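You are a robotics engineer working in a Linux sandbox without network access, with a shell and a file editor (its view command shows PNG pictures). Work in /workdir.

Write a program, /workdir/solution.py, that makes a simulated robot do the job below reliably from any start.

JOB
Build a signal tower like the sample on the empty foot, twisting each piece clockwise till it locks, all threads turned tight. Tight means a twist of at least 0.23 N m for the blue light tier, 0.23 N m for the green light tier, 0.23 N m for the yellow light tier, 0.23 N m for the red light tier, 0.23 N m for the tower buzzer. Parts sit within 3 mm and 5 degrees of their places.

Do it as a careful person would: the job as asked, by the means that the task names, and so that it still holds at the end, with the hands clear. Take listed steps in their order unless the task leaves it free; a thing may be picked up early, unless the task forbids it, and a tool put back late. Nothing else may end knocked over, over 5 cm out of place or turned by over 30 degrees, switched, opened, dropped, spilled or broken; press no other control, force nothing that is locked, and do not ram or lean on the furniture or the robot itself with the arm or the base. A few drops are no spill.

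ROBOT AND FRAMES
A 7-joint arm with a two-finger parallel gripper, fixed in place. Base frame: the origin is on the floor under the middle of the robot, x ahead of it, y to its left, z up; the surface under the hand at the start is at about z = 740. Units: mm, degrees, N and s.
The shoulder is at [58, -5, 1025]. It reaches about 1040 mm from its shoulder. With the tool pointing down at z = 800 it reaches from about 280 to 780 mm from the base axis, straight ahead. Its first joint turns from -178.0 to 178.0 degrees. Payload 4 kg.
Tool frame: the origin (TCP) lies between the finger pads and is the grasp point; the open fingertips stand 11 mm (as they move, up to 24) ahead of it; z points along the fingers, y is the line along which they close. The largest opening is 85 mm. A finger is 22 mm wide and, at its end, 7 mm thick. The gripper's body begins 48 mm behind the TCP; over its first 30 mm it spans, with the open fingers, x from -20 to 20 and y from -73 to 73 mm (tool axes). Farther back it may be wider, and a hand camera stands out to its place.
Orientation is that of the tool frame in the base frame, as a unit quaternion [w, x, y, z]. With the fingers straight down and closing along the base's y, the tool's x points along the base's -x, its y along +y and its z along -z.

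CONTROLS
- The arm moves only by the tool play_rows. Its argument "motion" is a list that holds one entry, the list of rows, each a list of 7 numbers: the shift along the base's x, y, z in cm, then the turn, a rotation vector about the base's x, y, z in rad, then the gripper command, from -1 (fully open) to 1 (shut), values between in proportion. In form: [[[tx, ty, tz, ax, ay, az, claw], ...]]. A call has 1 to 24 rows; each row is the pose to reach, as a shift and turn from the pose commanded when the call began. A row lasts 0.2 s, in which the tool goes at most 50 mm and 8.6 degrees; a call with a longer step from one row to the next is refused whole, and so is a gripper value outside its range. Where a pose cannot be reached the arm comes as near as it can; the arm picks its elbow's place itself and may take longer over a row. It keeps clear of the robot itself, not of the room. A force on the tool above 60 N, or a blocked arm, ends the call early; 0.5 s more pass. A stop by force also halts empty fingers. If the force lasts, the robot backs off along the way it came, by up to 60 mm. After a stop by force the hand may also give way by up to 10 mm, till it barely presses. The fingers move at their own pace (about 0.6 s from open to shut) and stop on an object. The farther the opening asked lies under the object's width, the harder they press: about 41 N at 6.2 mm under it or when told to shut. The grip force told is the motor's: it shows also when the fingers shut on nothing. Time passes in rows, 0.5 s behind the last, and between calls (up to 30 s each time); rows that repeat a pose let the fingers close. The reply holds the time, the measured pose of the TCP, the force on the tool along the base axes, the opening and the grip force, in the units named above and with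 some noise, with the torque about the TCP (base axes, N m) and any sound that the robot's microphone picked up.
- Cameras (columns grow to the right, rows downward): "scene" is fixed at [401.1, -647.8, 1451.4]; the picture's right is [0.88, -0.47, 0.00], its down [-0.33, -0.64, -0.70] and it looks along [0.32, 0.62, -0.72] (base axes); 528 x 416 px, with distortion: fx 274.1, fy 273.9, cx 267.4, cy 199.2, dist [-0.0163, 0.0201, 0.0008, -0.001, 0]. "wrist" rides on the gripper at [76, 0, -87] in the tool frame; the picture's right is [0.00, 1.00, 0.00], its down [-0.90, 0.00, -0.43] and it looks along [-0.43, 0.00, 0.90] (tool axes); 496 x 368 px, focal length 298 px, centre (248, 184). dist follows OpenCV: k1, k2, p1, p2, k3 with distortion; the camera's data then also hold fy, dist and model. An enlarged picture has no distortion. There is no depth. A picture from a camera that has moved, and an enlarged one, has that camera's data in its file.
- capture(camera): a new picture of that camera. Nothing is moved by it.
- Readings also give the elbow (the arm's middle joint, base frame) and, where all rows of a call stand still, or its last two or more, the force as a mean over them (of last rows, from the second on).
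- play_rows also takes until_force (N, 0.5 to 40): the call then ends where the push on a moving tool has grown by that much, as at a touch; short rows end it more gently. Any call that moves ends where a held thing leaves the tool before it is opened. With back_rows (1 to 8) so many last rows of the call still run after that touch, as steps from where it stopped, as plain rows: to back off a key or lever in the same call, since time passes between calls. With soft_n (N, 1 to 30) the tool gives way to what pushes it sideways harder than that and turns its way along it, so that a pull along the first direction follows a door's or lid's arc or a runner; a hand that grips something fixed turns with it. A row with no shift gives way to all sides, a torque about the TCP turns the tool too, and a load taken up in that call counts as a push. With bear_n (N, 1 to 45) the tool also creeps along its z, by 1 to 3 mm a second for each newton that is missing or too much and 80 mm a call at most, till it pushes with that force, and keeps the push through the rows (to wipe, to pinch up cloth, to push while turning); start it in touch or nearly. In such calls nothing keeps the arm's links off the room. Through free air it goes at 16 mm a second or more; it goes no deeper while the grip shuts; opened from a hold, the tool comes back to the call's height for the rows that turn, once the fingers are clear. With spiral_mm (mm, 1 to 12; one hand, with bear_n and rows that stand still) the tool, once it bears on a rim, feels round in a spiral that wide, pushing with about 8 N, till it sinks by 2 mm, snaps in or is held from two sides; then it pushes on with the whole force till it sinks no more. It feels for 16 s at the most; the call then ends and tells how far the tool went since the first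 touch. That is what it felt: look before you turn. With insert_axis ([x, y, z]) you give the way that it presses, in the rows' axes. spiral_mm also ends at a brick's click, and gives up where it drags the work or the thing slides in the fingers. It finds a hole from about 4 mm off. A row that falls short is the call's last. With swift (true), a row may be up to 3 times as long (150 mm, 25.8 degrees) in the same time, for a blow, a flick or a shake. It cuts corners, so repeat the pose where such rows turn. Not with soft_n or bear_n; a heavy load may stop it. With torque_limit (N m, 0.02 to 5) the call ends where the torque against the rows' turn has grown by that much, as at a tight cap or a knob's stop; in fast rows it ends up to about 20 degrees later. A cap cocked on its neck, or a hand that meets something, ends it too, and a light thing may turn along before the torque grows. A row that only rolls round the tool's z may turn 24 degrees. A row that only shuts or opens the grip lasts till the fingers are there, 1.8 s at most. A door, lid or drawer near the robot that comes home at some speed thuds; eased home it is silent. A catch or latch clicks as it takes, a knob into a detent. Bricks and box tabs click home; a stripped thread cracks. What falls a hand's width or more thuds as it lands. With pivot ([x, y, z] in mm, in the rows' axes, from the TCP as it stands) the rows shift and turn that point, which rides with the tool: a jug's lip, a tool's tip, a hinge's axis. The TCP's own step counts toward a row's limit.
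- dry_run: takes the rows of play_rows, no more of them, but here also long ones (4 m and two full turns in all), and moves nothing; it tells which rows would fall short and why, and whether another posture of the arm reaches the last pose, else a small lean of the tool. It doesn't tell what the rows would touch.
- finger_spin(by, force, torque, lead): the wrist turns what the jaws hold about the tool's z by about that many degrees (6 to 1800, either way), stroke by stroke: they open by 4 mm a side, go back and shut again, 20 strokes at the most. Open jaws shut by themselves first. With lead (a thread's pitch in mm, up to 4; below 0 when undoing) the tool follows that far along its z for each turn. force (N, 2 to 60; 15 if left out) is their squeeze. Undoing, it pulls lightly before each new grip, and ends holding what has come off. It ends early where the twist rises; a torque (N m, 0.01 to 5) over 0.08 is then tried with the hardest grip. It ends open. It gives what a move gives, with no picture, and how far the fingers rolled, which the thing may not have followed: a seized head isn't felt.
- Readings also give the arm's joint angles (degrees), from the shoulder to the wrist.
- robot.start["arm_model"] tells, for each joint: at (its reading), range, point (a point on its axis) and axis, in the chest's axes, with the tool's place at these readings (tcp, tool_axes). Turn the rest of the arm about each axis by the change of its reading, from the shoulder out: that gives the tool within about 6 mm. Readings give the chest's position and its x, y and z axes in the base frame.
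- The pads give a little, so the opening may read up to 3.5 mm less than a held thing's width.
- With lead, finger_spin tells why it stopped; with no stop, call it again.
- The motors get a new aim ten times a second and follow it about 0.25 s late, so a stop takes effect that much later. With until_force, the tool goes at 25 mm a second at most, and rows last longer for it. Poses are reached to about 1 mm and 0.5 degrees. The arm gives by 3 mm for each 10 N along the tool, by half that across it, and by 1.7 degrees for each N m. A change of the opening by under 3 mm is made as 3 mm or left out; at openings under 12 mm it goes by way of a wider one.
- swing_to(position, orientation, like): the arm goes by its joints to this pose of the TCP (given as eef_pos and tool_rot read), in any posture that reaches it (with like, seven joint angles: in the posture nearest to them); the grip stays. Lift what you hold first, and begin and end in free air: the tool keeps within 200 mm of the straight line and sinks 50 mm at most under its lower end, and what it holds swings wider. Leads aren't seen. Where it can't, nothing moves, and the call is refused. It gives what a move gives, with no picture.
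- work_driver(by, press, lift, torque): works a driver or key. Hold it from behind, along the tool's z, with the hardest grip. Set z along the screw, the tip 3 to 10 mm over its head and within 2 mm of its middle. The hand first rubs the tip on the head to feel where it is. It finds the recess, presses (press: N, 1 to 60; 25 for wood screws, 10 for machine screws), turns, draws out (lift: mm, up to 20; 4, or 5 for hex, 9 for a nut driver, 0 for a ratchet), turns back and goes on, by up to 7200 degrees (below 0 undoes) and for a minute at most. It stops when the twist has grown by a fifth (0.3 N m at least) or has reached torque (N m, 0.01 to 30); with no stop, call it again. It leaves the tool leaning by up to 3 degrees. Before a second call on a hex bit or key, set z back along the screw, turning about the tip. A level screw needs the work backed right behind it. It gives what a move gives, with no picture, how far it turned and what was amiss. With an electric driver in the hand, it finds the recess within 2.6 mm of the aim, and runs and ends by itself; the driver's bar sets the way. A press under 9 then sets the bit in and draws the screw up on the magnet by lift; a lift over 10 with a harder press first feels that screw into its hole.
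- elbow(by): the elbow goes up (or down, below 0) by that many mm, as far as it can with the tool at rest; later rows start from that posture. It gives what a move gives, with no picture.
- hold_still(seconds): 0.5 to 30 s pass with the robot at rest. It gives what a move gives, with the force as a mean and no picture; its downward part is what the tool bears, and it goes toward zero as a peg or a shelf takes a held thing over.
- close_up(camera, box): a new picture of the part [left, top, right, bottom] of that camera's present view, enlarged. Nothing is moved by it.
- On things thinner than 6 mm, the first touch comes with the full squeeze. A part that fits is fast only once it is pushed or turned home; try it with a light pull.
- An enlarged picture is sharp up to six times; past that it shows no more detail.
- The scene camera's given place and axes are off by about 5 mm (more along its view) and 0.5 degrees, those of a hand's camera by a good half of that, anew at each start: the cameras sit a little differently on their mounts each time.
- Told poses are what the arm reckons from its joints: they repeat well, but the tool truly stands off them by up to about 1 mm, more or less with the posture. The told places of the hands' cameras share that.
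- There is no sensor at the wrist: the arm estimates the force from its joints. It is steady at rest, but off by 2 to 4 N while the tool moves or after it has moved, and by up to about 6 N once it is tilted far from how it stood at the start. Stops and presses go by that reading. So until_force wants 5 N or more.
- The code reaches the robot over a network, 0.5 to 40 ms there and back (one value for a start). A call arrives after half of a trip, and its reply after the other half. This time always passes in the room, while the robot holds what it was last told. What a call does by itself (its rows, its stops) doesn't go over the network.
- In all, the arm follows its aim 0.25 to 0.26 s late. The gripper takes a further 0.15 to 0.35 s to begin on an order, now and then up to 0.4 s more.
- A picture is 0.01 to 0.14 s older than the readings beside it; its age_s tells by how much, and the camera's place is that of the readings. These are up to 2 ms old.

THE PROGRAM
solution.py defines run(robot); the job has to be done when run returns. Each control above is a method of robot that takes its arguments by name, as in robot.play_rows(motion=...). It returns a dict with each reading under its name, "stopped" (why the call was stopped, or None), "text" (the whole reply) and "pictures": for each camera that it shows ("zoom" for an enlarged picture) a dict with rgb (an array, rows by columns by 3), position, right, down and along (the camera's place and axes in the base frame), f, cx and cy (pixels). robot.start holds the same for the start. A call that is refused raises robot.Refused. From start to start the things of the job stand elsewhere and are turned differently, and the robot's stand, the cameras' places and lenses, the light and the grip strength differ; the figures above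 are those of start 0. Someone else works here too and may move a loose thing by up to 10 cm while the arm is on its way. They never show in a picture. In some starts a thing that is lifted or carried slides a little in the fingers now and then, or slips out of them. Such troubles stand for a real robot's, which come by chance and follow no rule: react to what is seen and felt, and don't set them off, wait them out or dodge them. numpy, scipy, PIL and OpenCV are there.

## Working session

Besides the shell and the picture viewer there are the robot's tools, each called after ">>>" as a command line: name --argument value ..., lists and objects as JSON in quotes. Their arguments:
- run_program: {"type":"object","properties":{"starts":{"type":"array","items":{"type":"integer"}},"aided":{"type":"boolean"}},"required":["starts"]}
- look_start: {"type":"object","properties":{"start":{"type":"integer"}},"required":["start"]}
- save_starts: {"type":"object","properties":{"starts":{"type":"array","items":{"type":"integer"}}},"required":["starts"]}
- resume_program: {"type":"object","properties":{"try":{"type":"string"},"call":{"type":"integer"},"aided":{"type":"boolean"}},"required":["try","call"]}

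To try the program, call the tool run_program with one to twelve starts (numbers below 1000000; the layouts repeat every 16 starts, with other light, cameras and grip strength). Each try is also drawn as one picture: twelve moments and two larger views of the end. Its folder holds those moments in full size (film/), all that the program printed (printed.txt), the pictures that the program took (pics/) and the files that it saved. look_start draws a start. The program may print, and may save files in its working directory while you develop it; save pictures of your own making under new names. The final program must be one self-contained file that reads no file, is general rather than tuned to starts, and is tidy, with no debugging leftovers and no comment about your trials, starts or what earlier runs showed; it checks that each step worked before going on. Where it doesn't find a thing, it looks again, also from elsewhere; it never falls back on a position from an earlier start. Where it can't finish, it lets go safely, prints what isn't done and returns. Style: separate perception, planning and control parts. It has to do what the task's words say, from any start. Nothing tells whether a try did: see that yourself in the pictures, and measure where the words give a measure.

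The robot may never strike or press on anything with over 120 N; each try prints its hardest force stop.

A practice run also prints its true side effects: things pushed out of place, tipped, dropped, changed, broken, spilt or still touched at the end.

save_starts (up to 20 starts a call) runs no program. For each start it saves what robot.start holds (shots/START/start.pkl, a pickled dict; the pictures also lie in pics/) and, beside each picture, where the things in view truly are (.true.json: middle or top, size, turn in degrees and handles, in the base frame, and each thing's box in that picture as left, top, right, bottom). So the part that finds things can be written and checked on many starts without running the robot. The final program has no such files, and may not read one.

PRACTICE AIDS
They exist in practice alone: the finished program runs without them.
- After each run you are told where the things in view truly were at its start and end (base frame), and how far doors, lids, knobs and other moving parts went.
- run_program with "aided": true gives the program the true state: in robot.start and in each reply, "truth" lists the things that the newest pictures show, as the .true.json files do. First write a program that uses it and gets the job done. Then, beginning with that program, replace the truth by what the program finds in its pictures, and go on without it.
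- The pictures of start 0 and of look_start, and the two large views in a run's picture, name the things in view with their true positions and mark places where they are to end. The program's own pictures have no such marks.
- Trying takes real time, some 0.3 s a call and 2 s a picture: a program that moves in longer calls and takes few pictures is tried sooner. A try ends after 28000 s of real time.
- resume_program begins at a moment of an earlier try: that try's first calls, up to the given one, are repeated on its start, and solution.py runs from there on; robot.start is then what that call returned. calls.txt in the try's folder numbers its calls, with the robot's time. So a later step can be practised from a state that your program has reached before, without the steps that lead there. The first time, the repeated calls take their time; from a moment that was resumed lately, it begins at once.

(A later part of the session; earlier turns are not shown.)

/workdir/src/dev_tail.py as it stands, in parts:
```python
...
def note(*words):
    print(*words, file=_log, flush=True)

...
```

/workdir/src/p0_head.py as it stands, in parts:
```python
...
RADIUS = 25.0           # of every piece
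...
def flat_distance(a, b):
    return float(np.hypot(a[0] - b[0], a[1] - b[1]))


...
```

```bash
cd /workdir && cat src/p2_perception.py src/p3_planning.py
```

```text
# ---- Colours and outlines -------------------------------------------------------------

HUES = {"blue": (226, 26, 0.5), "green": (130, 40, 0.5), "yellow": (42, 14, 0.68), "red": (0, 16, 0.6)}


def colour_masks(rgb):
    """One layer for each of COLOURS, by its hue, the tolerance of that, and its least saturation."""
    hue, saturation, value = cv2.split(cv2.cvtColor(cv2.GaussianBlur(rgb, (0, 0), 0.7), cv2.COLOR_RGB2HSV))
    layers = [(np.abs(wrap(hue - middle)) < tolerance) & (saturation > least) & (value > 15.0)
              for middle, tolerance, least in map(HUES.get, COLOURS)]
    return np.dstack(layers).astype(np.float32)


def table_brightness(view):
    return np.percentile(view.rgb.mean(axis=2), 70)


def piece_mask(view):
    """Pixels that are dark or strongly coloured, as the pieces are and the table is not."""
    dark = cv2.GaussianBlur(view.rgb.mean(axis=2), (0, 0), 0.7) < 0.6 * table_brightness(view)
    return (dark | colour_masks(view.rgb).any(axis=2)).astype(np.uint8)


def find_lumps(view, table_z, reach=520.0, step=2.0):
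    """Places on the table where a whole wrist picture shows something of a piece's size."""
    mask = piece_mask(view)
    _, labels = cv2.connectedComponents(cv2.erode(mask, np.ones((3, 3), np.uint8)))
    fingers = np.isin(labels, labels[-2, labels[-2] > 0]).astype(np.uint8)
    mask[cv2.dilate(fingers, np.ones((5, 5), np.uint8)) > 0] = 0
    grid = plane_grid(view.on_plane(view.middle, UP * (table_z + RADIUS), UP), UP, reach, step)
    flat = (view.sample(grid, mask.astype(np.float32)) > 0.5).astype(np.uint8)
    flat = cv2.morphologyEx(flat, cv2.MORPH_CLOSE, cv2.getStructuringElement(cv2.MORPH_ELLIPSE, (7, 7)))
    depth = cv2.GaussianBlur(cv2.distanceTransform(flat, cv2.DIST_L2, 5) * step, (0, 0), 1.5)
    return [grid[index] for index in peaks(depth, 14.0, int(50 / step)) if depth[index] < 42.0]


def side_points(view, base, heights, radius=RADIUS):
    """Points on the side of an upright piece that face the camera, as one row."""
    outward = np.array([level(heading) for heading in range(0, 360, 5)])
    points = base + radius * outward + np.asarray(heights, float)[:, None, None] * UP
    toward = view.pose.pos - points
    facing = np.sum(toward * outward, axis=-1) > 0.1 * np.linalg.norm(toward, axis=-1)
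    return points[facing & view.shows(points, 1.0)][None]


def name_by_side(view, top):
    """What carries a contact mark: a colour, "other" for any other tier, the foot, or None if unclear."""
    side = side_points(view, top.centre, np.linspace(-34.0, -18.0, 5))
    if side.shape[1] < 40:
        return None
    shares = view.sample(side, colour_masks(view.rgb))[0].mean(axis=0)
    if shares.max() > 0.5:
        return COLOURS[shares.argmax()]
    face = np.median(view.sample(plane_grid(top.centre, UP, 12.0, 2.0)))
    if np.median(view.sample(side)) > 1.15 * face:
        return "other"
    flange = side_points(view, top.centre, [-38.0], radius=31.0)
    return FOOT if flange.size and np.percentile(view.sample(flange).mean(axis=2), 70) < 1.15 * face else None


def find_tower(view, near, reach, table_z, step=4.0):
    """A full stack of coloured tiers on a foot: its place and its colours from the bottom up."""
    masks = colour_masks(view.rgb)
    grid = plane_grid(np.array([near[0], near[1], table_z + FOOT_HEIGHT - NECK]), UP, reach, step)
    toward = (view.pose.pos - grid) * [1.0, 1.0, 0.0]
    toward *= RADIUS / (np.linalg.norm(toward, axis=-1, keepdims=True) + 1e-6)
    faces = [grid + toward @ turn(UP, angle) for angle in (-40, 0, 40)]
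    shares = [np.mean([view.sample(face + UP * (TIER_BODY * (tier + 0.5) + rise), masks)
                       for face in faces for rise in (-11, 0, 11)], axis=0) for tier in range(len(COLOURS))]
    best, found = 0.45, None
    for order in itertools.permutations(range(len(COLOURS))):
        score = np.min([share[..., colour] for share, colour in zip(shares, order)], axis=0)
        score = cv2.GaussianBlur(score, (0, 0), 3.0 / step)
        if score.max() > best:
            best = score.max()
            found = grid[np.unravel_index(score.argmax(), score.shape)], [COLOURS[colour] for colour in order]
    return found


class Eyes:
    """Takes pictures, and turns them into marks and named things."""

    def __init__(self, robot, tool):
        self.robot = robot
        self.mount = np.zeros(6)
        self.lens = View(robot.start["pictures"]["wrist"])
        self.on_tool = Pose(tool.to_local(self.lens.told.pos), tool.rot.T @ self.lens.told.rot)

    def scene(self):
        height, width = np.shape(self.robot.start["pictures"]["scene"]["rgb"])[:2]
        return View(self.robot.close_up(camera="scene", box=[0, 0, width, height])["pictures"]["zoom"])

    def wide(self):
        return View(self.robot.capture(camera="wrist")["pictures"]["wrist"], self.mount)

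    def close(self, tool, point, half):
        """An enlarged wrist picture of what lies within `half` of a point; None if that is out of view."""
        lens = self.lens
        lens.pose = mounted(Pose(tool.to_world(self.on_tool.pos), tool.rot @ self.on_tool.rot), self.mount)
        if not lens.shows(point, 8.0):
            return None
        extent = np.minimum(lens.size / lens.size[1] * half * lens.focal / lens.pose.to_local(point)[2], lens.size / 2)
        middle = np.clip(lens.project(point), extent, lens.size - extent)
        box = np.clip(np.r_[middle - extent, middle + extent], 0.0, np.tile(lens.size, 2))
        return View(self.robot.close_up(camera="wrist", box=box.tolist())["pictures"]["zoom"], self.mount)

    def mark(self, tool, name, expected, reach=12.0, free_tilt=False):
        """The named piece's mark near the expected one, or None."""
        view = self.close(tool, expected.centre, 22.0 + reach)
        return view and find_mark(view, *expected, pattern_of(name), reach, free_tilt)

    def identify(self, tool, lump, table_z):
        """The name and the top's middle of the upright thing at a lump; None for what isn't known."""
        view = self.close(tool, lump, 55.0)
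        for name in (COLOURS[0], BUZZER) if view else ():
            top = np.array([lump[0], lump[1], table_z + height_of(name)])
            mark = find_mark(view, top, UP, pattern_of(name), 26.0)
            if mark is not None and abs(mark.centre[2] - top[2]) < 20.0:
                name = BUZZER if name == BUZZER else name_by_side(view, mark)
                return name, view.on_plane(view.project(mark.centre), UP * (table_z + height_of(name)), UP)
        return None, None


# ======================================================================================
# Planning
# ======================================================================================

GRIP_HEIGHT = 29.0      # of the TCP over a piece's underside: the fingertips stay above that
STANDOFF = 70.0         # from where a grip is approached, along the fingers
STEEPEST_PLACING = 25.0  # with more tilt the hand camera can't tell how a held piece leans
TWIST_ROOM = 115.0      # of turn that the arm must have left when it sets a piece on

Post = namedtuple("Post", "place radius top")   # an upright cylinder to keep clear of


def tool_pose(point, heading, tilt):
    """The fingers close level; the camera is on the heading's side, and they lean toward it by tilt."""
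    rot = turn(UP, heading) @ turn([0, 1, 0], -tilt) @ np.diag([1.0, -1.0, -1.0])
    return Pose(np.asarray(point, float), rot)


def tool_heading(pose):
    return heading_of(pose.rot[:, 1]) + 90.0


def box_points(*spans, spacing=12.0):
    axes = [np.linspace(low, high, int(np.ceil((high - low) / spacing)) + 1) for low, high in spans]
    points = np.stack(np.meshgrid(*axes), axis=-1).reshape(-1, 3)
    return points[np.any((points == points.min(axis=0)) | (points == points.max(axis=0)), axis=1)]


def tube_points(radius, start, end, spacing=15.0):
    rim = np.array([radius * level(heading) for heading in range(0, 360, 20)])
    heights = np.linspace(start, end, int(np.ceil(abs(end - start) / spacing)) + 1)
    return (rim + heights[:, None, None] * UP).reshape(-1, 3)


HAND = np.concatenate([
    box_points((-12, 12), (26, 50), (-20, 20)), box_points((-12, 12), (-50, -26), (-20, 20)),   # fingers
    box_points((-20, 20), (30, 73), (-88, -22)), box_points((-20, 20), (-73, -30), (-88, -22)),  # knuckles
    box_points((-20, 20), (-30, 30), (-88, -48)),                                               # palm
    box_points((-54, -30), (-16, 16), (-120, -83)),                                             # connector
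    box_points((38, 100), (-16, 16), (-125, -82)), box_points((35, 82), (-48, 48), (-170, -136)),  # cameras
    tube_points(40, -95, -250), tube_points(48, -250, -350),                                    # wrist
])


def outline(name, held):
    """Points on a held piece, in the tool's frame."""
    return held.centre + tube_points(RADIUS, -height_of(name), 0.0) @ turn_onto(UP, held.normal).T


def clearance(poses, body, posts):
    """The least distance between the body's points and the posts; below 0 where they overlap."""
    points = np.concatenate([pose.to_world(body) for pose in poses])
    least = 100.0
    for place, radius, top in posts:
        near = points[points[:, 2] < top + least]
        out, above = np.hypot(near[:, 0] - place[0], near[:, 1] - place[1]) - radius, near[:, 2] - top
        gaps = np.where((out > 0) & (above > 0), np.hypot(out, above), np.maximum(out, above))
        least = gaps.min(initial=least)
    return least


def fixture_posts(place, table_z, top):
    """A foot's plate, its flange with the cable gland, and what stands on it."""
    return [Post(place, 84.0, table_z + 8.0), Post(place, 58.0, table_z + 32.0), Post(place, RADIUS + 2.0, top)]


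class Planner:
    """Chooses poses and routes that the arm reaches with its elbow up and its camera facing away."""

    def __init__(self, start):
        model = start["arm_model"]
        chest = Pose(np.array(start["chest position"], float), np.array(start["chest axes"], float).T)
        joints = chest.to_world(np.array(model["point"], float))
        self.shoulder = np.array([joints[0, 0], joints[0, 1], joints[1, 2]])
        self.span = np.linalg.norm(joints[3] - joints[1]) + np.linalg.norm(joints[5] - joints[3])
        self.hand_length = np.linalg.norm(chest.to_world(np.array(model["tcp"], float)) - joints[5])

    def bearing(self, point):
        return heading_of(point - self.shoulder)

    def at(self, bearing, distance, z):
        return np.r_[(self.shoulder + distance * level(bearing))[:2], z]

    def roll(self, pose):
        """How far the camera is turned from facing straight away from the robot."""
        return wrap(tool_heading(pose) - self.bearing(pose.backed(self.hand_length).pos))

    def reaches(self, pose, spare=12.0):
        stretch = np.linalg.norm(pose.backed(self.hand_length).pos - self.shoulder)
        return 0.38 * self.span < stretch < self.span - spare and abs(self.roll(pose)) < 150.0

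    def drawn_in(self, pose):
        """The pose, moved toward the robot as far as reaching it needs."""
        inward = -level(self.bearing(pose.pos))
        nearer = (pose.shifted(shift * inward) for shift in range(0, 400, 10))
        return next((option for option in nearer if self.reaches(option, 20.0)), pose)

    def line(self, start, goal, step, angle_step):
        """Poses along a straight line, turning the way round that the wrist allows."""
        yaw = wrap(tool_heading(goal) - tool_heading(start))
        yaw += 360.0 * round((self.roll(goal) - self.roll(start) - yaw) / 360.0)
        rest = Rotation.from_matrix(turn(UP, -yaw) @ goal.rot @ start.rot.T).as_rotvec()
        angle = abs(yaw) + np.degrees(np.linalg.norm(rest))
        count = max(1, int(np.ceil(max(np.linalg.norm(goal.pos - start.pos) / step, angle / angle_step))))
        return [Pose(start.pos + part * (goal.pos - start.pos),
                     turn(UP, part * yaw) @ Rotation.from_rotvec(part * rest).as_matrix() @ start.rot)
                for part in np.arange(1, count + 1) / count]

    def path(self, waypoints, step, angle_step):
        return [pose for start, goal in zip(waypoints, waypoints[1:])
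                for pose in self.line(start, goal, step, angle_step)]

    def route(self, start, goal, posts, table_z, load=None):
        """Waypoints from start to goal that keep clear of the posts; a load is carried low."""
        def raised(pose, z):
            return self.drawn_in(pose.shifted(UP * (z - pose.pos[2]))) if z > pose.pos[2] else pose

        options = [[start, goal]] if load is None else []
        halfway = self.line(start, goal, 20.0, 10.0)
        halfway = halfway[len(halfway) // 2]
        for z in table_z + np.array([48.0, 95.0, 140.0, 190.0, 240.0, 290.0]):
            first, last = raised(start, z), raised(goal, z)
            detour = Pose(self.at(self.bearing(halfway.pos), 400.0, max(z, goal.pos[2])), halfway.rot)
            options += [[start, first, last, goal], [start, first, detour, last, goal]]
            if load is not None and z < goal.pos[2] and z < table_z + 100.0:
                for side, distance in itertools.product(range(-120, 121, 40), (90.0, 135.0)):
                    gate = goal.shifted(distance * level(heading_of(start.pos - goal.pos) + side))
                    options.append([start, first, Pose(np.r_[gate.pos[:2], z], gate.rot), gate, goal])

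        body = HAND if load is None else np.concatenate([HAND, load])
        wanted = min(15.0, clearance([start], body, posts), clearance([goal], body, posts)) - 1.0

        def effort(waypoints):
            places = np.array([pose.pos for pose in waypoints])
            lengths = np.linalg.norm(np.diff(places, axis=0), axis=1)
            heights = (places[1:, 2] + places[:-1, 2]) / 2 - table_z
            return lengths @ (np.ones_like(heights) if load is None else heights)

        best, best_gap = None, min(wanted, 3.0)
        for waypoints in sorted(options, key=effort):
            poses = self.path(waypoints, 15.0, 8.0)
            if all(self.reaches(pose, 5.0) for pose in poses):
                gap = clearance(poses, body, posts)
                if gap >= wanted:
                    return waypoints
                if gap > best_gap:
                    best, best_gap = waypoints, gap
        return best

    def grip(self, point, posts):
        """The grip at a point that is clearest of the posts with the least tilt, or None."""
        best, best_cost = None, np.inf
        for tilt, roll in itertools.product(range(0, 49, 6), range(-135, 136, 15)):
            cost = 0.3 * tilt + 0.02 * abs(roll) + 8.0 * (tilt > STEEPEST_PLACING)
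            pose = tool_pose(point, self.bearing(point) + roll, tilt)
            poses = [pose, pose.backed(STANDOFF / 2), pose.backed(STANDOFF), pose.shifted(40.0 * UP)]
            if cost < best_cost and all(map(self.reaches, poses)):
                cost += 2.0 * max(0.0, 18.0 - clearance(poses, HAND, posts))
                if cost < best_cost:
                    best, best_cost = pose, cost
        return best

    def holding(self, held, top, heading):
        """The tool's pose that has a held piece upright, with the middle of its top at a point."""
        rot = turn_onto(held.normal, -UP)
        rot = tool_pose(top, 0.0, 0.0).rot @ rot
        rot = turn(UP, heading - tool_heading(Pose(top, rot))) @ rot
        return Pose(top - rot @ held.centre, rot)

    def placing_heading(self, held, top, posts):
        """The heading to set a held piece on with, so that the whole twist is in reach and clear."""
        for roll in (55, 35, 75, 15, 95, -5, 115):
            pose = self.holding(held, top, self.bearing(top) + roll)
            poses = [pose.turned(turn(UP, -angle), top) for angle in np.linspace(0.0, TWIST_ROOM, 7)]
            poses += [pose.shifted(25.0 * UP), poses[-1].backed(30.0)]
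            if all(self.reaches(option, 8.0) for option in poses) and clearance(poses, HAND, posts) > 10.0:
                return self.bearing(top) + roll
        return None

    def lookout(self, point, roll=0.0, distance=STANDOFF):
        """A pose with the fingers pointing at a point, as upright as can be reached."""
        poses = [tool_pose(point, self.bearing(point) + roll, tilt).backed(distance) for tilt in range(0, 46, 3)]
        return next((pose for pose in poses if self.reaches(pose, 20.0)), self.drawn_in(poses[-1]))

    def overviews(self, bearing, table_z):
        """High poses that show the far and the near part of the table at a bearing."""
        return (tool_pose(self.at(bearing, 540.0, table_z + 390.0), bearing, 45.0),
                tool_pose(self.at(bearing, 440.0, table_z + 360.0), bearing, 20.0))
```

```bash
cd /workdir && cat src/p4_control.py src/p5_job.py src/dev_tail.py mk.sh dev/mont.py
```

```text
# ======================================================================================
# Control
# ======================================================================================

WIDEST = 85.0
OPEN = 74.0             # round a piece
TOUCH_FORCE = 8.0       # N
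LOCKED_TORQUE = 0.55    # N m: more than a thread gives before its end stop, less than the pads hold


class Mishap(Exception):
    """A step didn't work out."""


class Arm:
    """Moves the tool through poses. `pose` is where it is measured, `aim` where it is told to be."""

    def __init__(self, robot, planner):
        self.robot, self.planner = robot, planner
        self.claw = -1.0
        self._read(robot.start)
        self.aim = self.pose

    def _read(self, reply):
        w, x, y, z = reply["tool_rot"]
        self.pose = Pose(np.array(reply["eef_pos"], float), Rotation.from_quat([x, y, z, w]).as_matrix())
        self.opening = reply["opening"]
        self.torque = reply["moment"][2]
        return reply["stopped"]

    def _play(self, poses, **options):
        """Plays the poses; returns why that ended early, or None."""
        for first in range(0, len(poses), 24):
            chunk = poses[first:first + 24]
            rows = [np.r_[(pose.pos - self.aim.pos) / 10.0, Rotation.from_matrix(pose.rot @ self.aim.rot.T).as_rotvec(),
                          self.claw].tolist() for pose in chunk]
            stopped = self._read(self.robot.play_rows(motion=[rows], **options))
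            self.aim = self.pose if stopped else chunk[-1]
            if stopped:
                return stopped
        return None

    def holds(self):
        return self.claw > 0.0 and abs(self.opening - 2 * RADIUS) < 4.0

    def follow(self, waypoints):
        """Through free air; slower with a piece in the hand."""
        self.aim = self.pose
        step = 20.0 if self.holds() else 40.0
        stopped = self._play(self.planner.path([self.pose, *waypoints], step, 7.0) + [waypoints[-1]])
        if stopped or np.linalg.norm(self.pose.pos - waypoints[-1].pos) > 6.0:
            raise Mishap(stopped or "the arm fell short")

    def feel(self, goal):
        """Goes slowly toward a pose; tells whether it touched something on the way."""
        self.aim = start = self.pose
        stopped = self._play(self.planner.line(start, goal, 4.0, 2.0), until_force=TOUCH_FORCE)
        if stopped:
            way = unit(goal.pos - start.pos)
            self.aim = start.shifted(way * ((self.pose.pos - start.pos) @ way))
        return bool(stopped)

    def fingers(self, opening):
        self.claw = 1.0 - 2.0 * opening / WIDEST
        self._play([self.aim] * 4)

    def swing(self, goal):
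        """By the joints, into the posture with the elbow up and the wrist mid-range."""
        x, y, z, w = Rotation.from_matrix(goal.rot).as_quat().tolist()
        like = [self.planner.bearing(goal.pos), 10.0, 0.0, 100.0, 0.0, 30.0, 0.0]
        stopped = self._read(self.robot.swing_to(position=goal.pos.tolist(), orientation=[w, x, y, z], like=like))
        self.aim = self.pose
        if stopped:
            raise Mishap(stopped)

    def twist(self, pivot, free_turn):
        """Turns the held piece clockwise, bearing lightly on it, until the torque at rest shows a stop.

        The first free_turn degrees go in one sweep, the rest in small steps. It never turns back,
        which would loosen the thread. Returns the angle turned, and whether the stop was met.
        """
        start, idle = self.pose, self.torque

        def pose_at(angle):
            sink = 1.5 + THREAD_DROP * min(angle / THREAD_TURN, 1.0)
            return start.turned(turn(UP, -angle), pivot).shifted(-sink * UP)

        angle = free_turn
        stopped = self._play([pose_at(0.0)] * 2 + [pose_at(part) for part in np.arange(0.0, angle, 5.0)])
        while not stopped and angle <= TWIST_ROOM:
            stopped = self._play([pose_at(angle)] * 2)
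            if not stopped and self.torque - idle > LOCKED_TORQUE:
                return angle, True
            angle += 1.5
        return angle, False


# ======================================================================================
# The job
# ======================================================================================

def note(*words):
    pass


class Job:
    """Keeps the map of the table and works through the sample's pieces."""

    def __init__(self, robot):
        self.robot = robot
        self.planner = Planner(robot.start)
        self.arm = Arm(robot, self.planner)
        self.eyes = Eyes(robot, self.arm.pose)
        self.table_z = TABLE_Z
        self.tops = {}          # name: the middle of its top, for the foot and the loose pieces
        self.strays = []        # places of things without a name
        self.sample = None      # the sample's place
        self.order = []         # the pieces that it is made of, from the bottom up
        self.built = []
        self.neck = None        # the middle of the top of the tower so far
        self.held = None        # the mark of the piece in the hand, in the tool's frame

    # ---- Getting about ----

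    def posts(self, but=None):
        posts = [Post(top, RADIUS, top[2]) for name, top in self.tops.items() if name not in (but, FOOT)]
        posts += [Post(place, 32.0, self.table_z + 2 * RADIUS) for place in self.strays]
        if FOOT in self.tops:
            top = self.tops[FOOT] if self.neck is None else self.neck
            posts += fixture_posts(top, self.table_z, top[2])
        if self.sample is not None:
            top = self.table_z + FOOT_HEIGHT + len(COLOURS) * TIER_BODY + BUZZER_HEIGHT
            posts += fixture_posts(self.sample, self.table_z, top) + [Post(self.sample, 35.0, top)]
        return posts

    def travel(self, goal, carrying=None):
        load = carrying and outline(carrying, self.held)
        waypoints = self.planner.route(self.arm.pose, goal, self.posts(carrying), self.table_z, load)
        if waypoints is None:
            raise Mishap("no clear way")
        self.arm.follow(waypoints[1:])

    # ---- Looking ----

    def map_view(self):
        """Enters what the wrist camera shows into the map."""
        view = self.eyes.wide()
        if self.sample is None:
            found = find_tower(view, self.arm.pose.pos, 600.0, self.table_z)
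            if found:
                self.sample, self.order = found[0], found[1] + [BUZZER]
        fixed = [place for place in (self.sample, self.neck) if place is not None]
        columns = [view.on_plane(view.project(np.r_[place[:2], z]), UP * (self.table_z + RADIUS), UP)
                   for place in fixed for z in np.arange(self.table_z, self.table_z + 230.0, 15.0)
                   if place is self.sample or z < place[2]]
        for lump in find_lumps(view, self.table_z):
            if any(flat_distance(lump, place) < 16.0 for place in [*self.tops.values(), *columns]):
                continue
            name, top = self.eyes.identify(self.arm.pose, lump, self.table_z)
            note("lump", lump, name, top)
            if top is None or name in self.built or (name == FOOT and FOOT in self.tops):
                continue
            self.strays = [place for place in self.strays if flat_distance(place, top) > RADIUS]
            if name is not None:
                self.tops[name] = top
            elif all(flat_distance(top, other) > RADIUS for other in self.tops.values()):
                self.strays.append(top)

    def scan(self, bearing, done, sides):
        """Looks over the table at and beside a bearing until done() holds."""
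        for side, row in sides:
            if abs(bearing + side) < 150.0:
                self.travel(self.planner.overviews(bearing + side, self.table_z)[row])
                self.map_view()
                if done():
                    return True
        return False

    def survey(self):
        """Finds the foot, the sample and the loose pieces."""
        hint = find_tower(self.eyes.scene(), self.planner.shoulder, 1100.0, self.table_z, step=6.0)
        bearing = self.planner.bearing(hint[0] if hint else self.arm.pose.pos)
        note("hint", hint)
        self.arm.swing(self.planner.overviews(bearing, self.table_z)[0])
        sweep = [(side, 0) for step in range(0, 181, 25) for side in sorted({-step, step})]
        if not self.scan(bearing, lambda: FOOT in self.tops, sweep):
            raise Mishap("the empty foot isn't in sight")

        def complete():
            return self.order and all(name in self.tops for name in self.order)

        around = [(20, 0), (-20, 0), (-20, 1), (20, 1), (45, 1), (45, 0), (0, 0), (-45, 0), (-45, 1)]
        if not complete() and not self.scan(self.planner.bearing(self.tops[FOOT]), complete, around) and not self.order:
            raise Mishap("the sample can't be read")

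    def calibrate(self):
        """Sees the foot from several sides, which gives its place and the camera's place on the hand."""
        sightings = []
        top = self.tops[FOOT]
        for roll, distance in ((0.0, 220.0), (-90.0, STANDOFF), (0.0, STANDOFF), (90.0, STANDOFF)):
            self.travel(self.planner.lookout(top, roll, distance))
            view = self.eyes.close(self.arm.pose, top, 38.0)
            mark = view and find_mark(view, top, UP, CONTACT, 16.0)
            if mark:
                sightings.append((view.told, view.pose.to_local(mark.centre)))
        if len(sightings) < 3:
            raise Mishap("the foot can't be measured")
        self.eyes.mount, self.neck = solve_mount(sightings)
        self.tops[FOOT] = self.neck
        self.table_z = self.neck[2] - FOOT_HEIGHT
        for name, top in self.tops.items():
            top[2] = self.table_z + height_of(name)
        note("mount", self.eyes.mount[:3], np.degrees(self.eyes.mount[3:]), self.neck)

    def search(self, name):
        """Looks for a piece that isn't where it was: round that place first, then all over."""
        last = self.tops.pop(name, self.tops[FOOT])
        self.travel(self.planner.lookout(last, 0.0, 240.0))
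        self.map_view()
        around = [(0, 0), (22, 0), (22, 1), (-22, 1), (-22, 0), (-48, 0), (-48, 1), (0, 1), (48, 1), (48, 0)]
        if name not in self.tops and not self.scan(self.planner.bearing(last), lambda: name in self.tops, around):
            raise Mishap("it isn't in sight")

    def look_at_held(self, name):
        """Measures how the piece sits in the hand; returns its mark in the base frame."""
        tool = self.arm.pose
        expected = Mark(tool.to_world(self.held.centre), tool.rot @ self.held.normal)
        mark = self.arm.holds() and self.eyes.mark(tool, name, expected, reach=16.0, free_tilt=True)
        if not mark:
            raise Mishap("it isn't seen in the hand")
        self.held = Mark(tool.to_local(mark.centre), mark.normal @ tool.rot)
        note("held", name, mark.centre, np.degrees(mark.normal[:2]), "local", self.held.centre)
        return mark

    # ---- Handling ----

    def pick(self, name):
        """Closes the fingers on a piece where it stands."""
        for _ in range(6):
            if name not in self.tops:
                self.search(name)
            top = self.tops[name]
            grip = self.planner.grip(top + UP * (GRIP_HEIGHT - height_of(name)), self.posts(name))
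            if grip is None:
                raise Mishap("it is out of reach")
            note("grip", name, grip.pos, round(self.planner.roll(grip)), round(angle_between(grip.rot[:, 2], -UP)),
                 clearance([grip], HAND, self.posts(name)))
            self.travel(grip.backed(STANDOFF))
            mark = self.eyes.mark(self.arm.pose, name, Mark(top, UP))
            if mark is None or np.linalg.norm(mark.centre - top) > 10.0:
                note("not there", mark)
                self.search(name)
                continue
            grip = grip.shifted(mark.centre - top)
            self.tops[name] = mark.centre
            self.arm.follow([grip.backed(45.0)])
            touched = self.arm.feel(grip)
            seen = self.eyes.mark(self.arm.pose, name, mark)
            if touched or seen is None or np.linalg.norm(seen.centre - mark.centre) > 3.0:
                note("approach failed", touched, seen)
                self.arm.follow([self.arm.pose.backed(STANDOFF)])
                continue
            self.arm.fingers(0.0)
            self.held = Mark(self.arm.pose.to_local(seen.centre), UP @ self.arm.pose.rot)
            self.look_at_held(name)
            return
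        raise Mishap("it can't be gripped")

    def set_on(self, name):
        """Carries the held piece to the tower and lowers it until the thread takes."""
        top = self.neck + UP * (height_of(name) - NECK + THREAD_DROP)
        heading = self.planner.placing_heading(self.held, top, self.posts(name))
        if heading is None:
            raise Mishap("the twist is out of reach")
        self.travel(self.planner.holding(self.held, top + 22.0 * UP, heading), carrying=name)
        for offset in ((0, 0), (0, 0), (2, 0), (-2, 0), (0, 2), (0, -2)):
            above = top + np.r_[offset, 9.0]
            mark = self.look_at_held(name)
            for _ in range(3):
                self.arm.follow([self.planner.holding(self.held, above, heading)])
                mark = self.look_at_held(name)
                if flat_distance(mark.centre, above) < 0.6 and angle_between(mark.normal, UP) < 1.0:
                    break
            self.arm.feel(self.arm.pose.shifted(-14.0 * UP))
            mark = self.look_at_held(name)
            if self.sits_at(mark, top):
                return mark
            note("not on", mark.centre - top)
            self.arm.follow([self.arm.pose.shifted(10.0 * UP)])
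        raise Mishap("it doesn't go onto the neck")

    @staticmethod
    def sits_at(mark, top, within=1.5):
        return (flat_distance(mark.centre, top) < 2.5 and abs(mark.centre[2] - top[2]) < within
                and angle_between(mark.normal, UP) < 2.5)

    def fit(self, name):
        self.pick(name)
        mark = self.set_on(name)
        angle, locked = self.arm.twist(mark.centre, THREAD_TURN - 9.0)
        note("twist", angle, locked, self.arm.torque)
        self.look_at_held(name)
        self.arm.fingers(OPEN)
        self.held = None
        self.arm.follow([self.arm.pose.backed(45.0)])
        top = self.neck + UP * (height_of(name) - NECK)
        self.tops.pop(name)
        self.built.append(name)
        self.neck = top
        self.travel(self.planner.lookout(top, 20.0, 50.0))
        mark = self.eyes.mark(self.arm.pose, name, Mark(top, UP), free_tilt=True)
        note("placed", name, mark.centre - top, np.degrees(mark.normal[:2]))
        self.neck = mark.centre

    def build(self):
        self.arm.fingers(OPEN)
        self.survey()
        note(self.tops, self.strays, self.sample, self.order)
        self.calibrate()
        for name in self.order:
            self.fit(name)
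        self.travel(self.planner.overviews(self.planner.bearing(self.neck), self.table_z)[1])


def run(robot):
    Job(robot).build()


np.set_printoptions(precision=1, suppress=True, linewidth=200)
_log = open("log.txt", "w")
def note(*words):
    print(*words, file=_log, flush=True)

class _Spy:
    def __init__(s, r): s._r = r; s.n = 0
    def __getattr__(s, k):
        v = getattr(s._r, k)
        if k in ("start", "Refused"): return v
        def call(**kw):
            o = v(**kw); s.n += 1
            extra = [x for x in o["text"].split("\n") if any(w in x.lower() for w in ("sound", "thud", "click", "crack", "short", "left", "heard"))]
            if (o.get("stopped") and "as much as was asked" not in o["stopped"]) or extra:
                note("   !!", s.n, k, o.get("eef_pos"), o.get("opening"), o.get("stopped"), extra)
            if "joint angles" in o: s.last = o
            if o.get("truth"):
                note("      truth", s.n, [(t["name"].split()[0][:3] if "tier" in t["name"] else "buz", *map(int, t["centre"]), int(t["yaw"]), t["tilt"]) for t in o["truth"]])
            return o
        return call
_run = run
def run(robot):
    import traceback
    spy = _Spy(robot)
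    try:
        _run(spy)
    except Exception:
        note(traceback.format_exc()); print(traceback.format_exc()[-300:])
    note("grip force", getattr(spy, "last", {}).get("gripper_force"), "calls", spy.n)
#!/bin/bash
cd /workdir; cat src/p[0-9]*.py > solution.py
if [ "$1" = dev ]; then cat src/dev_tail.py >> solution.py; fi
python3 -c "import ast;ast.parse(open('solution.py').read())"
import sys,glob,numpy as np
from PIL import Image, ImageDraw
def mont(files,out,cols=3,scale=1.0):
    ims=[Image.open(f).convert('RGB') for f in files]
    ims=[i.resize((int(i.width*scale),int(i.height*scale)),Image.LANCZOS) for i in ims]
    w=max(i.width for i in ims);h=max(i.height for i in ims)
    rows=(len(ims)+cols-1)//cols
    M=Image.new('RGB',(w*cols,h*rows))
    for k,(i,f) in enumerate(zip(ims,files)):
        M.paste(i,((k%cols)*w,(k//cols)*h)); ImageDraw.Draw(M).text(((k%cols)*w+3,(k//cols)*h+3),'/'.join(f.split('/')[-3::2]),fill=(255,0,255))
    M.save(out)
if __name__=='__main__':
    mont(sys.argv[4:],sys.argv[1],int(sys.argv[2]),float(sys.argv[3]))
```

```bash
cd /workdir && ./mk.sh dev && cat shots/0/pics/*wrist*.true.json | head -c 1500; ls shots/0 shots/0/pics
```

```text
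{"time_s": 0.0, "things": [{"name": "blue light tier", "centre": [566.0, -130.0, 762.0], "size": [50.0, 50.0, 44.0], "yaw": 157.0, "tilt": 0, "foot_top_z": [740.0, 784.0], "box": [54, 166, 101, 207]}, {"name": "green light tier", "centre": [608.0, 119.0, 762.0], "size": [50.0, 50.0, 44.0], "yaw": 22.0, "tilt": 0, "foot_top_z": [740.0, 784.0], "box": [228, 192, 261, 232]}, {"name": "yellow light tier", "centre": [666.0, -373.0, 762.0], "size": [50.0, 50.0, 44.0], "yaw": 163.0, "tilt": 0, "foot_top_z": [740.0, 784.0]}, {"name": "red light tier", "centre": [716.0, 66.0, 762.0], "size": [50.0, 50.0, 44.0], "yaw": 69.0, "tilt": 0, "foot_top_z": [740.0, 784.0], "box": [198, 247, 229, 284]}, {"name": "tower buzzer", "centre": [784.0, -12.0, 754.0], "size": [50.0, 50.0, 29.0], "yaw": -173.0, "tilt": 0, "foot_top_z": [740.0, 769.0], "box": [158, 277, 188, 307]}]}shots/0:
pics
start.pkl

shots/0/pics:
000_scene.json
000_scene.png
000_scene.true.json
000_wrist.json
000_wrist.png
000_wrist.true.json
```

>>> run_program --starts '[0]' --aided true

```text
start 0: the program ran to its end; ended at 44 s after 50 calls; force stops 0; side effects: tw blue is still touched; picture: runs/013_start0/film.png
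truly, at the start (base frame, mm): blue light tier middle [566.0, -130.0, 762.0], turned 157.0 degrees; green light tier middle [608.0, 119.0, 762.0], turned 22.0 degrees; yellow light tier middle [666.0, -373.0, 762.0], turned 163.0 degrees; red light tier middle [716.0, 66.0, 762.0], turned 69.0 degrees; tower buzzer middle [784.0, -12.0, 754.0], turned -173.0 degrees
truly, at the end (base frame, mm): blue light tier middle [529.0, -77.0, 762.0], turned 157.0 degrees; yellow light tier middle [666.0, -373.0, 762.0], turned 163.0 degrees; red light tier middle [716.0, 66.0, 762.0], turned 69.0 degrees; tower buzzer middle [784.0, -12.0, 754.0], turned -173.0 degrees; white light tier middle [628.0, -280.0, 762.0], turned -90.0 degrees
 ~~~~~~~~~~~~~~~~^^
  File "solution.py", line 893, in build
    self.fit(name)
    ~~~~~~~~^^^^^^
  File "solution.py", line 871, in fit
    mark = self.set_on(name)
  File "solution.py", line 846, in set_on
    raise Mishap("the twist is out of reach")
<run_path>.Mishap: the twist is out of reach
```

```bash
cd /workdir && grep -v truth runs/013_start0/log.txt | cut -c1-220; grep truth runs/013_start0/log.txt | cut -c1-200 | awk 'NR%4==0'
```

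```text
hint (array([ 882. , -162.1,  784. ]), ['blue', 'green', 'yellow', 'red'])
lump [648.3 -27.5 765. ] foot [651.  -25.1 790. ]
lump [ 666.3 -369.5  765. ] yellow [ 667.3 -367.6  784. ]
lump [1200.3   90.5  765. ] None None
lump [782.3  -9.5 765. ] buzzer [787.4  -7.4 769. ]
lump [ 568.3 -125.5  765. ] None [ 568.8 -124.8  784. ]
lump [ 886.3 -221.5  765. ] None None
lump [982.7 534.7 765. ] None None
lump [982.7 446.7 765. ] None None
lump [984.7 394.7 765. ] None None
lump [ 956.7 -155.3  765. ] None None
lump [606.7 122.7 765. ] None [607.7 124.4 784. ]
lump [1204.7   68.7  765. ] None None
lump [ 569.  -126.6  765. ] blue [ 570.1 -125.6  784. ]
lump [723.   73.4 765. ] red [721.   70.9 784. ]
lump [ 633.  -278.6  765. ] other [ 631.3 -275.6  784. ]
lump [1229.    57.4  765. ] None None
lump [ 889.  -232.6  765. ] None None
lump [614.3 125.1 765. ] green [612.7 121.7 784. ]
lump [ 650.3 -360.9  765. ] None None
{'foot': array([651. , -25.1, 790. ]), 'yellow': array([ 667.3, -367.6,  784. ]), 'buzzer': array([787.4,  -7.4, 769. ]), 'blue': array([ 570.1, -125.6,  784. ]), 'red': array([721. ,  70.9, 784. ]), 'other': array([ 631
mount [3.8 0.3 0.1] [-0.1  0.  -0. ] [647.9 -29.7 790.9]
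grip blue [ 570.1 -125.6  769.9] 45 0 20.3123016561109
not there None
lump [529.9 -78.9 765.9] blue [529.6 -76.7 784.9]
lump [707.9  53.1 765.9] red [716.3  65.4 784.9]
grip blue [529.6 -76.7 769.9] 15 0 26.538565014188702
held blue [528.8 -77.1 783.9] [0.8 0. ] local [  0.1  -0.  -14.5]
Traceback (most recent call last):
  File "solution.py", line 926, in run
    _run(spy)
    ~~~~^^^^^
  File "solution.py", line 898, in run
    Job(robot).build()
    ~~~~~~~~~~~~~~~~^^
  File "solution.py", line 893, in build
    self.fit(name)
    ~~~~~~~~^^^^^^
  File "solution.py", line 871, in fit
    mark = self.set_on(name)
  File "solution.py", line 846, in set_on
    raise Mishap("the twist is out of reach")
<run_path>.Mishap: the twist is out of reach

grip force 40.8 calls 50
      truth 4 [('blu', 566, -130, 762, 157, 0), ('gre', 608, 119, 762, 22, 0), ('yel', 666, -373, 762, 163, 0), ('red', 716, 66, 762, 69, 0), ('buz', 784, -12, 754, -173, 0), ('whi', 628, -280, 762, -
      truth 8 [('blu', 566, -130, 762, 157, 0), ('gre', 608, 119, 762, 22, 0), ('yel', 666, -373, 762, 163, 0), ('red', 716, 66, 762, 69, 0), ('buz', 784, -12, 754, -173, 0), ('whi', 628, -280, 762, -
      truth 12 [('blu', 566, -130, 762, 157, 0), ('gre', 608, 119, 762, 22, 0), ('yel', 666, -373, 762, 163, 0), ('red', 716, 66, 762, 69, 0), ('buz', 784, -12, 754, -173, 0)]
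      truth 16 [('blu', 566, -130, 762, 157, 0), ('gre', 608, 119, 762, 22, 0), ('yel', 666, -373, 762, 163, 0), ('red', 716, 66, 762, 69, 0), ('buz', 784, -12, 754, -173, 0)]
      truth 20 [('blu', 566, -130, 762, 157, 0), ('gre', 608, 119, 762, 22, 0), ('yel', 666, -373, 762, 163, 0), ('red', 716, 66, 762, 69, 0), ('buz', 784, -12, 754, -173, 0), ('whi', 628, -280, 762, 
      truth 24 [('blu', 566, -130, 762, 157, 0), ('gre', 608, 119, 762, 22, 0), ('yel', 666, -373, 762, 163, 0), ('red', 716, 66, 762, 69, 0), ('buz', 784, -12, 754, -173, 0), ('whi', 628, -280, 762, 
      truth 28 [('blu', 566, -130, 762, 157, 0), ('gre', 608, 119, 762, 22, 0), ('yel', 666, -373, 762, 163, 0), ('red', 716, 66, 762, 69, 0), ('buz', 784, -12, 754, -173, 0), ('whi', 628, -280, 762, 
      truth 32 [('blu', 566, -130, 762, 157, 0), ('gre', 608, 119, 762, 22, 0), ('yel', 666, -373, 762, 163, 0), ('red', 716, 66, 762, 69, 0), ('buz', 784, -12, 754, -173, 0), ('whi', 628, -280, 762, 
      truth 36 [('blu', 566, -130, 762, 157, 0), ('gre', 608, 119, 762, 22, 0), ('yel', 666, -373, 762, 163, 0), ('red', 716, 66, 762, 69, 0), ('buz', 784, -12, 754, -173, 0), ('whi', 628, -280, 762, 
      truth 40 [('blu', 529, -77, 762, 157, 0), ('gre', 608, 119, 762, 22, 0), ('yel', 666, -373, 762, 163, 0), ('red', 716, 66, 762, 69, 0), ('buz', 784, -12, 754, -173, 0), ('whi', 628, -280, 762, -
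      truth 44 [('blu', 529, -77, 762, 157, 0), ('gre', 608, 119, 762, 22, 0), ('yel', 666, -373, 762, 163, 0), ('red', 716, 66, 762, 69, 0), ('buz', 784, -12, 754, -173, 0), ('whi', 628, -280, 762, -
      truth 48 [('blu', 529, -77, 762, 157, 0), ('gre', 608, 119, 762, 22, 0), ('yel', 666, -373, 762, 163, 0), ('red', 716, 66, 762, 69, 0), ('buz', 784, -12, 754, -173, 0), ('whi', 628, -280, 762, -
```

View /workdir/runs/013_start0/film.png

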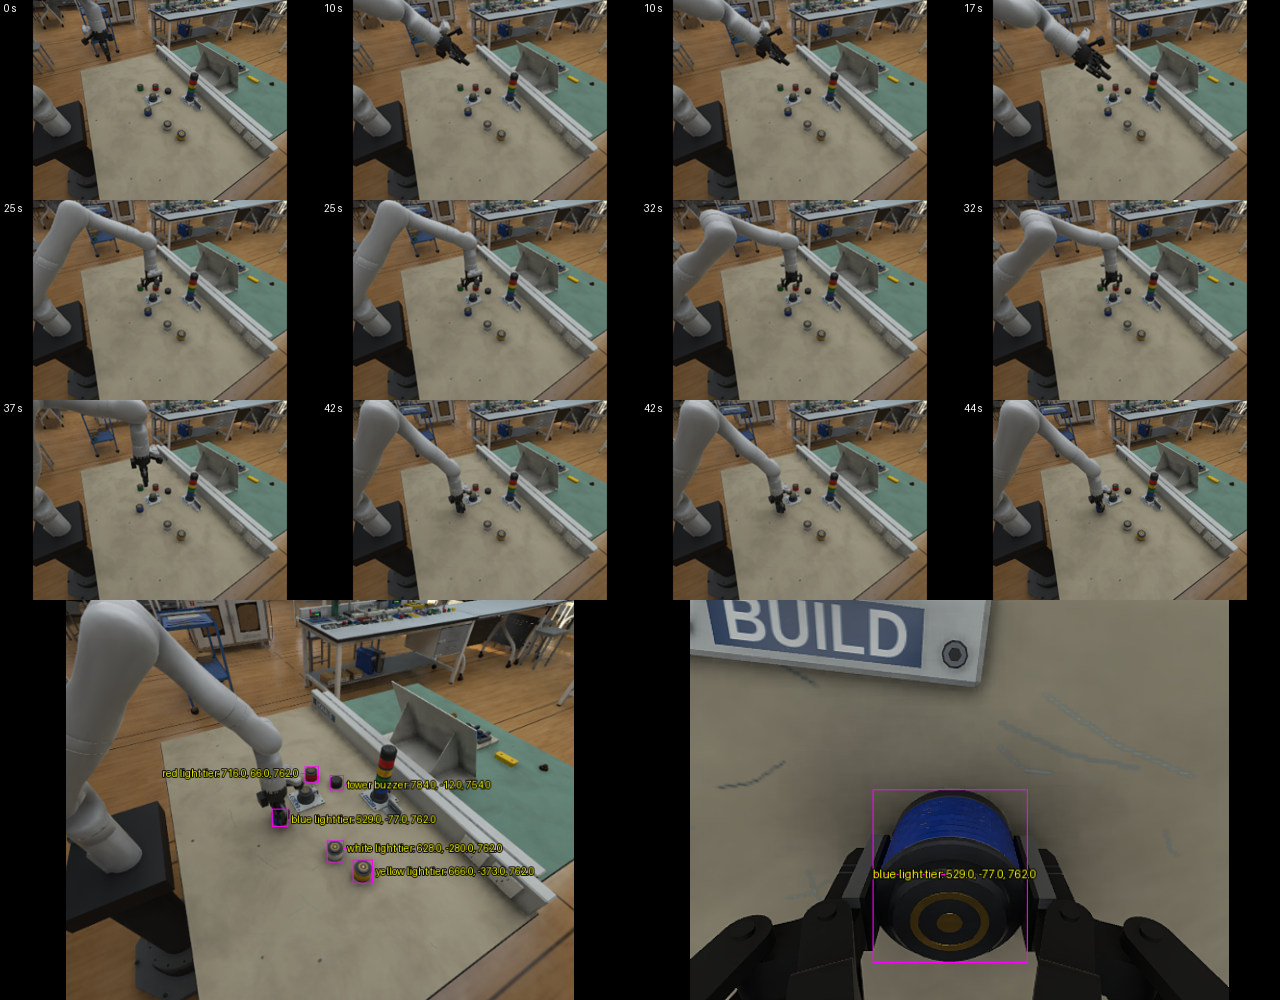

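```bash
cd /workdir && python3 - <<'E'
import re
s=open('src/p3_planning.py').read()
s=s.replace('''        """The heading to set a held piece on with, so that the whole twist is in reach and clear."""
''','''        """The heading to set a held piece on with, so that the whole twist is in reach and clear."""
        posts = [post for post in posts if flat_distance(post.place, top) > RADIUS]
''')
open('src/p3_planning.py','w').write(s)
s=open('src/dev_tail.py').read()
s=s.replace('''            if o.get("truth"):
                note("      truth", s.n, [(t["name"].split()[0][:3] if "tier" in t["name"] else "buz", *map(int, t["centre"]), int(t["yaw"]), t["tilt"]) for t in o["truth"]])
''','''            for t in o.get("truth") or []:
                key = t["name"].split()[0][:3] if "tier" in t["name"] else "buz"
                val = (*map(int, t["centre"]), int(t["yaw"]), t["tilt"])
                if s.seen.get(key) != val:
                    s.seen[key] = val; note("      truth", s.n, key, val)
''').replace("s._r = r; s.n = 0","s._r = r; s.n = 0; s.seen = {}")
open('src/dev_tail.py','w').write(s)
E
./mk.sh dev
```

```text
(no output)
```

>>> run_program --starts '[0]' --aided true

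```text
start 0: the program ran to its end; ended at 226 s after 199 calls; force stops 0; side effects: none; picture: runs/014_start0/film.png
truly, at the start (base frame, mm): blue light tier middle [566.0, -130.0, 762.0], turned 157.0 degrees; green light tier middle [608.0, 119.0, 762.0], turned 22.0 degrees; yellow light tier middle [666.0, -373.0, 762.0], turned 163.0 degrees; red light tier middle [716.0, 66.0, 762.0], turned 69.0 degrees; tower buzzer middle [784.0, -12.0, 754.0], turned -173.0 degrees
truly, at the end (base frame, mm): blue light tier middle [648.0, -30.0, 806.0], turned 96.0 degrees; green light tier middle [648.0, -30.0, 844.0], turned -43.0 degrees; yellow light tier middle [648.0, -30.0, 883.0], turned 157.0 degrees; red light tier middle [648.0, -30.0, 921.0], turned -4.0 degrees; tower buzzer middle [648.0, -30.0, 951.0], turned 150.0 degrees; white light tier middle [628.0, -280.0, 762.0], turned -90.0 degrees
```

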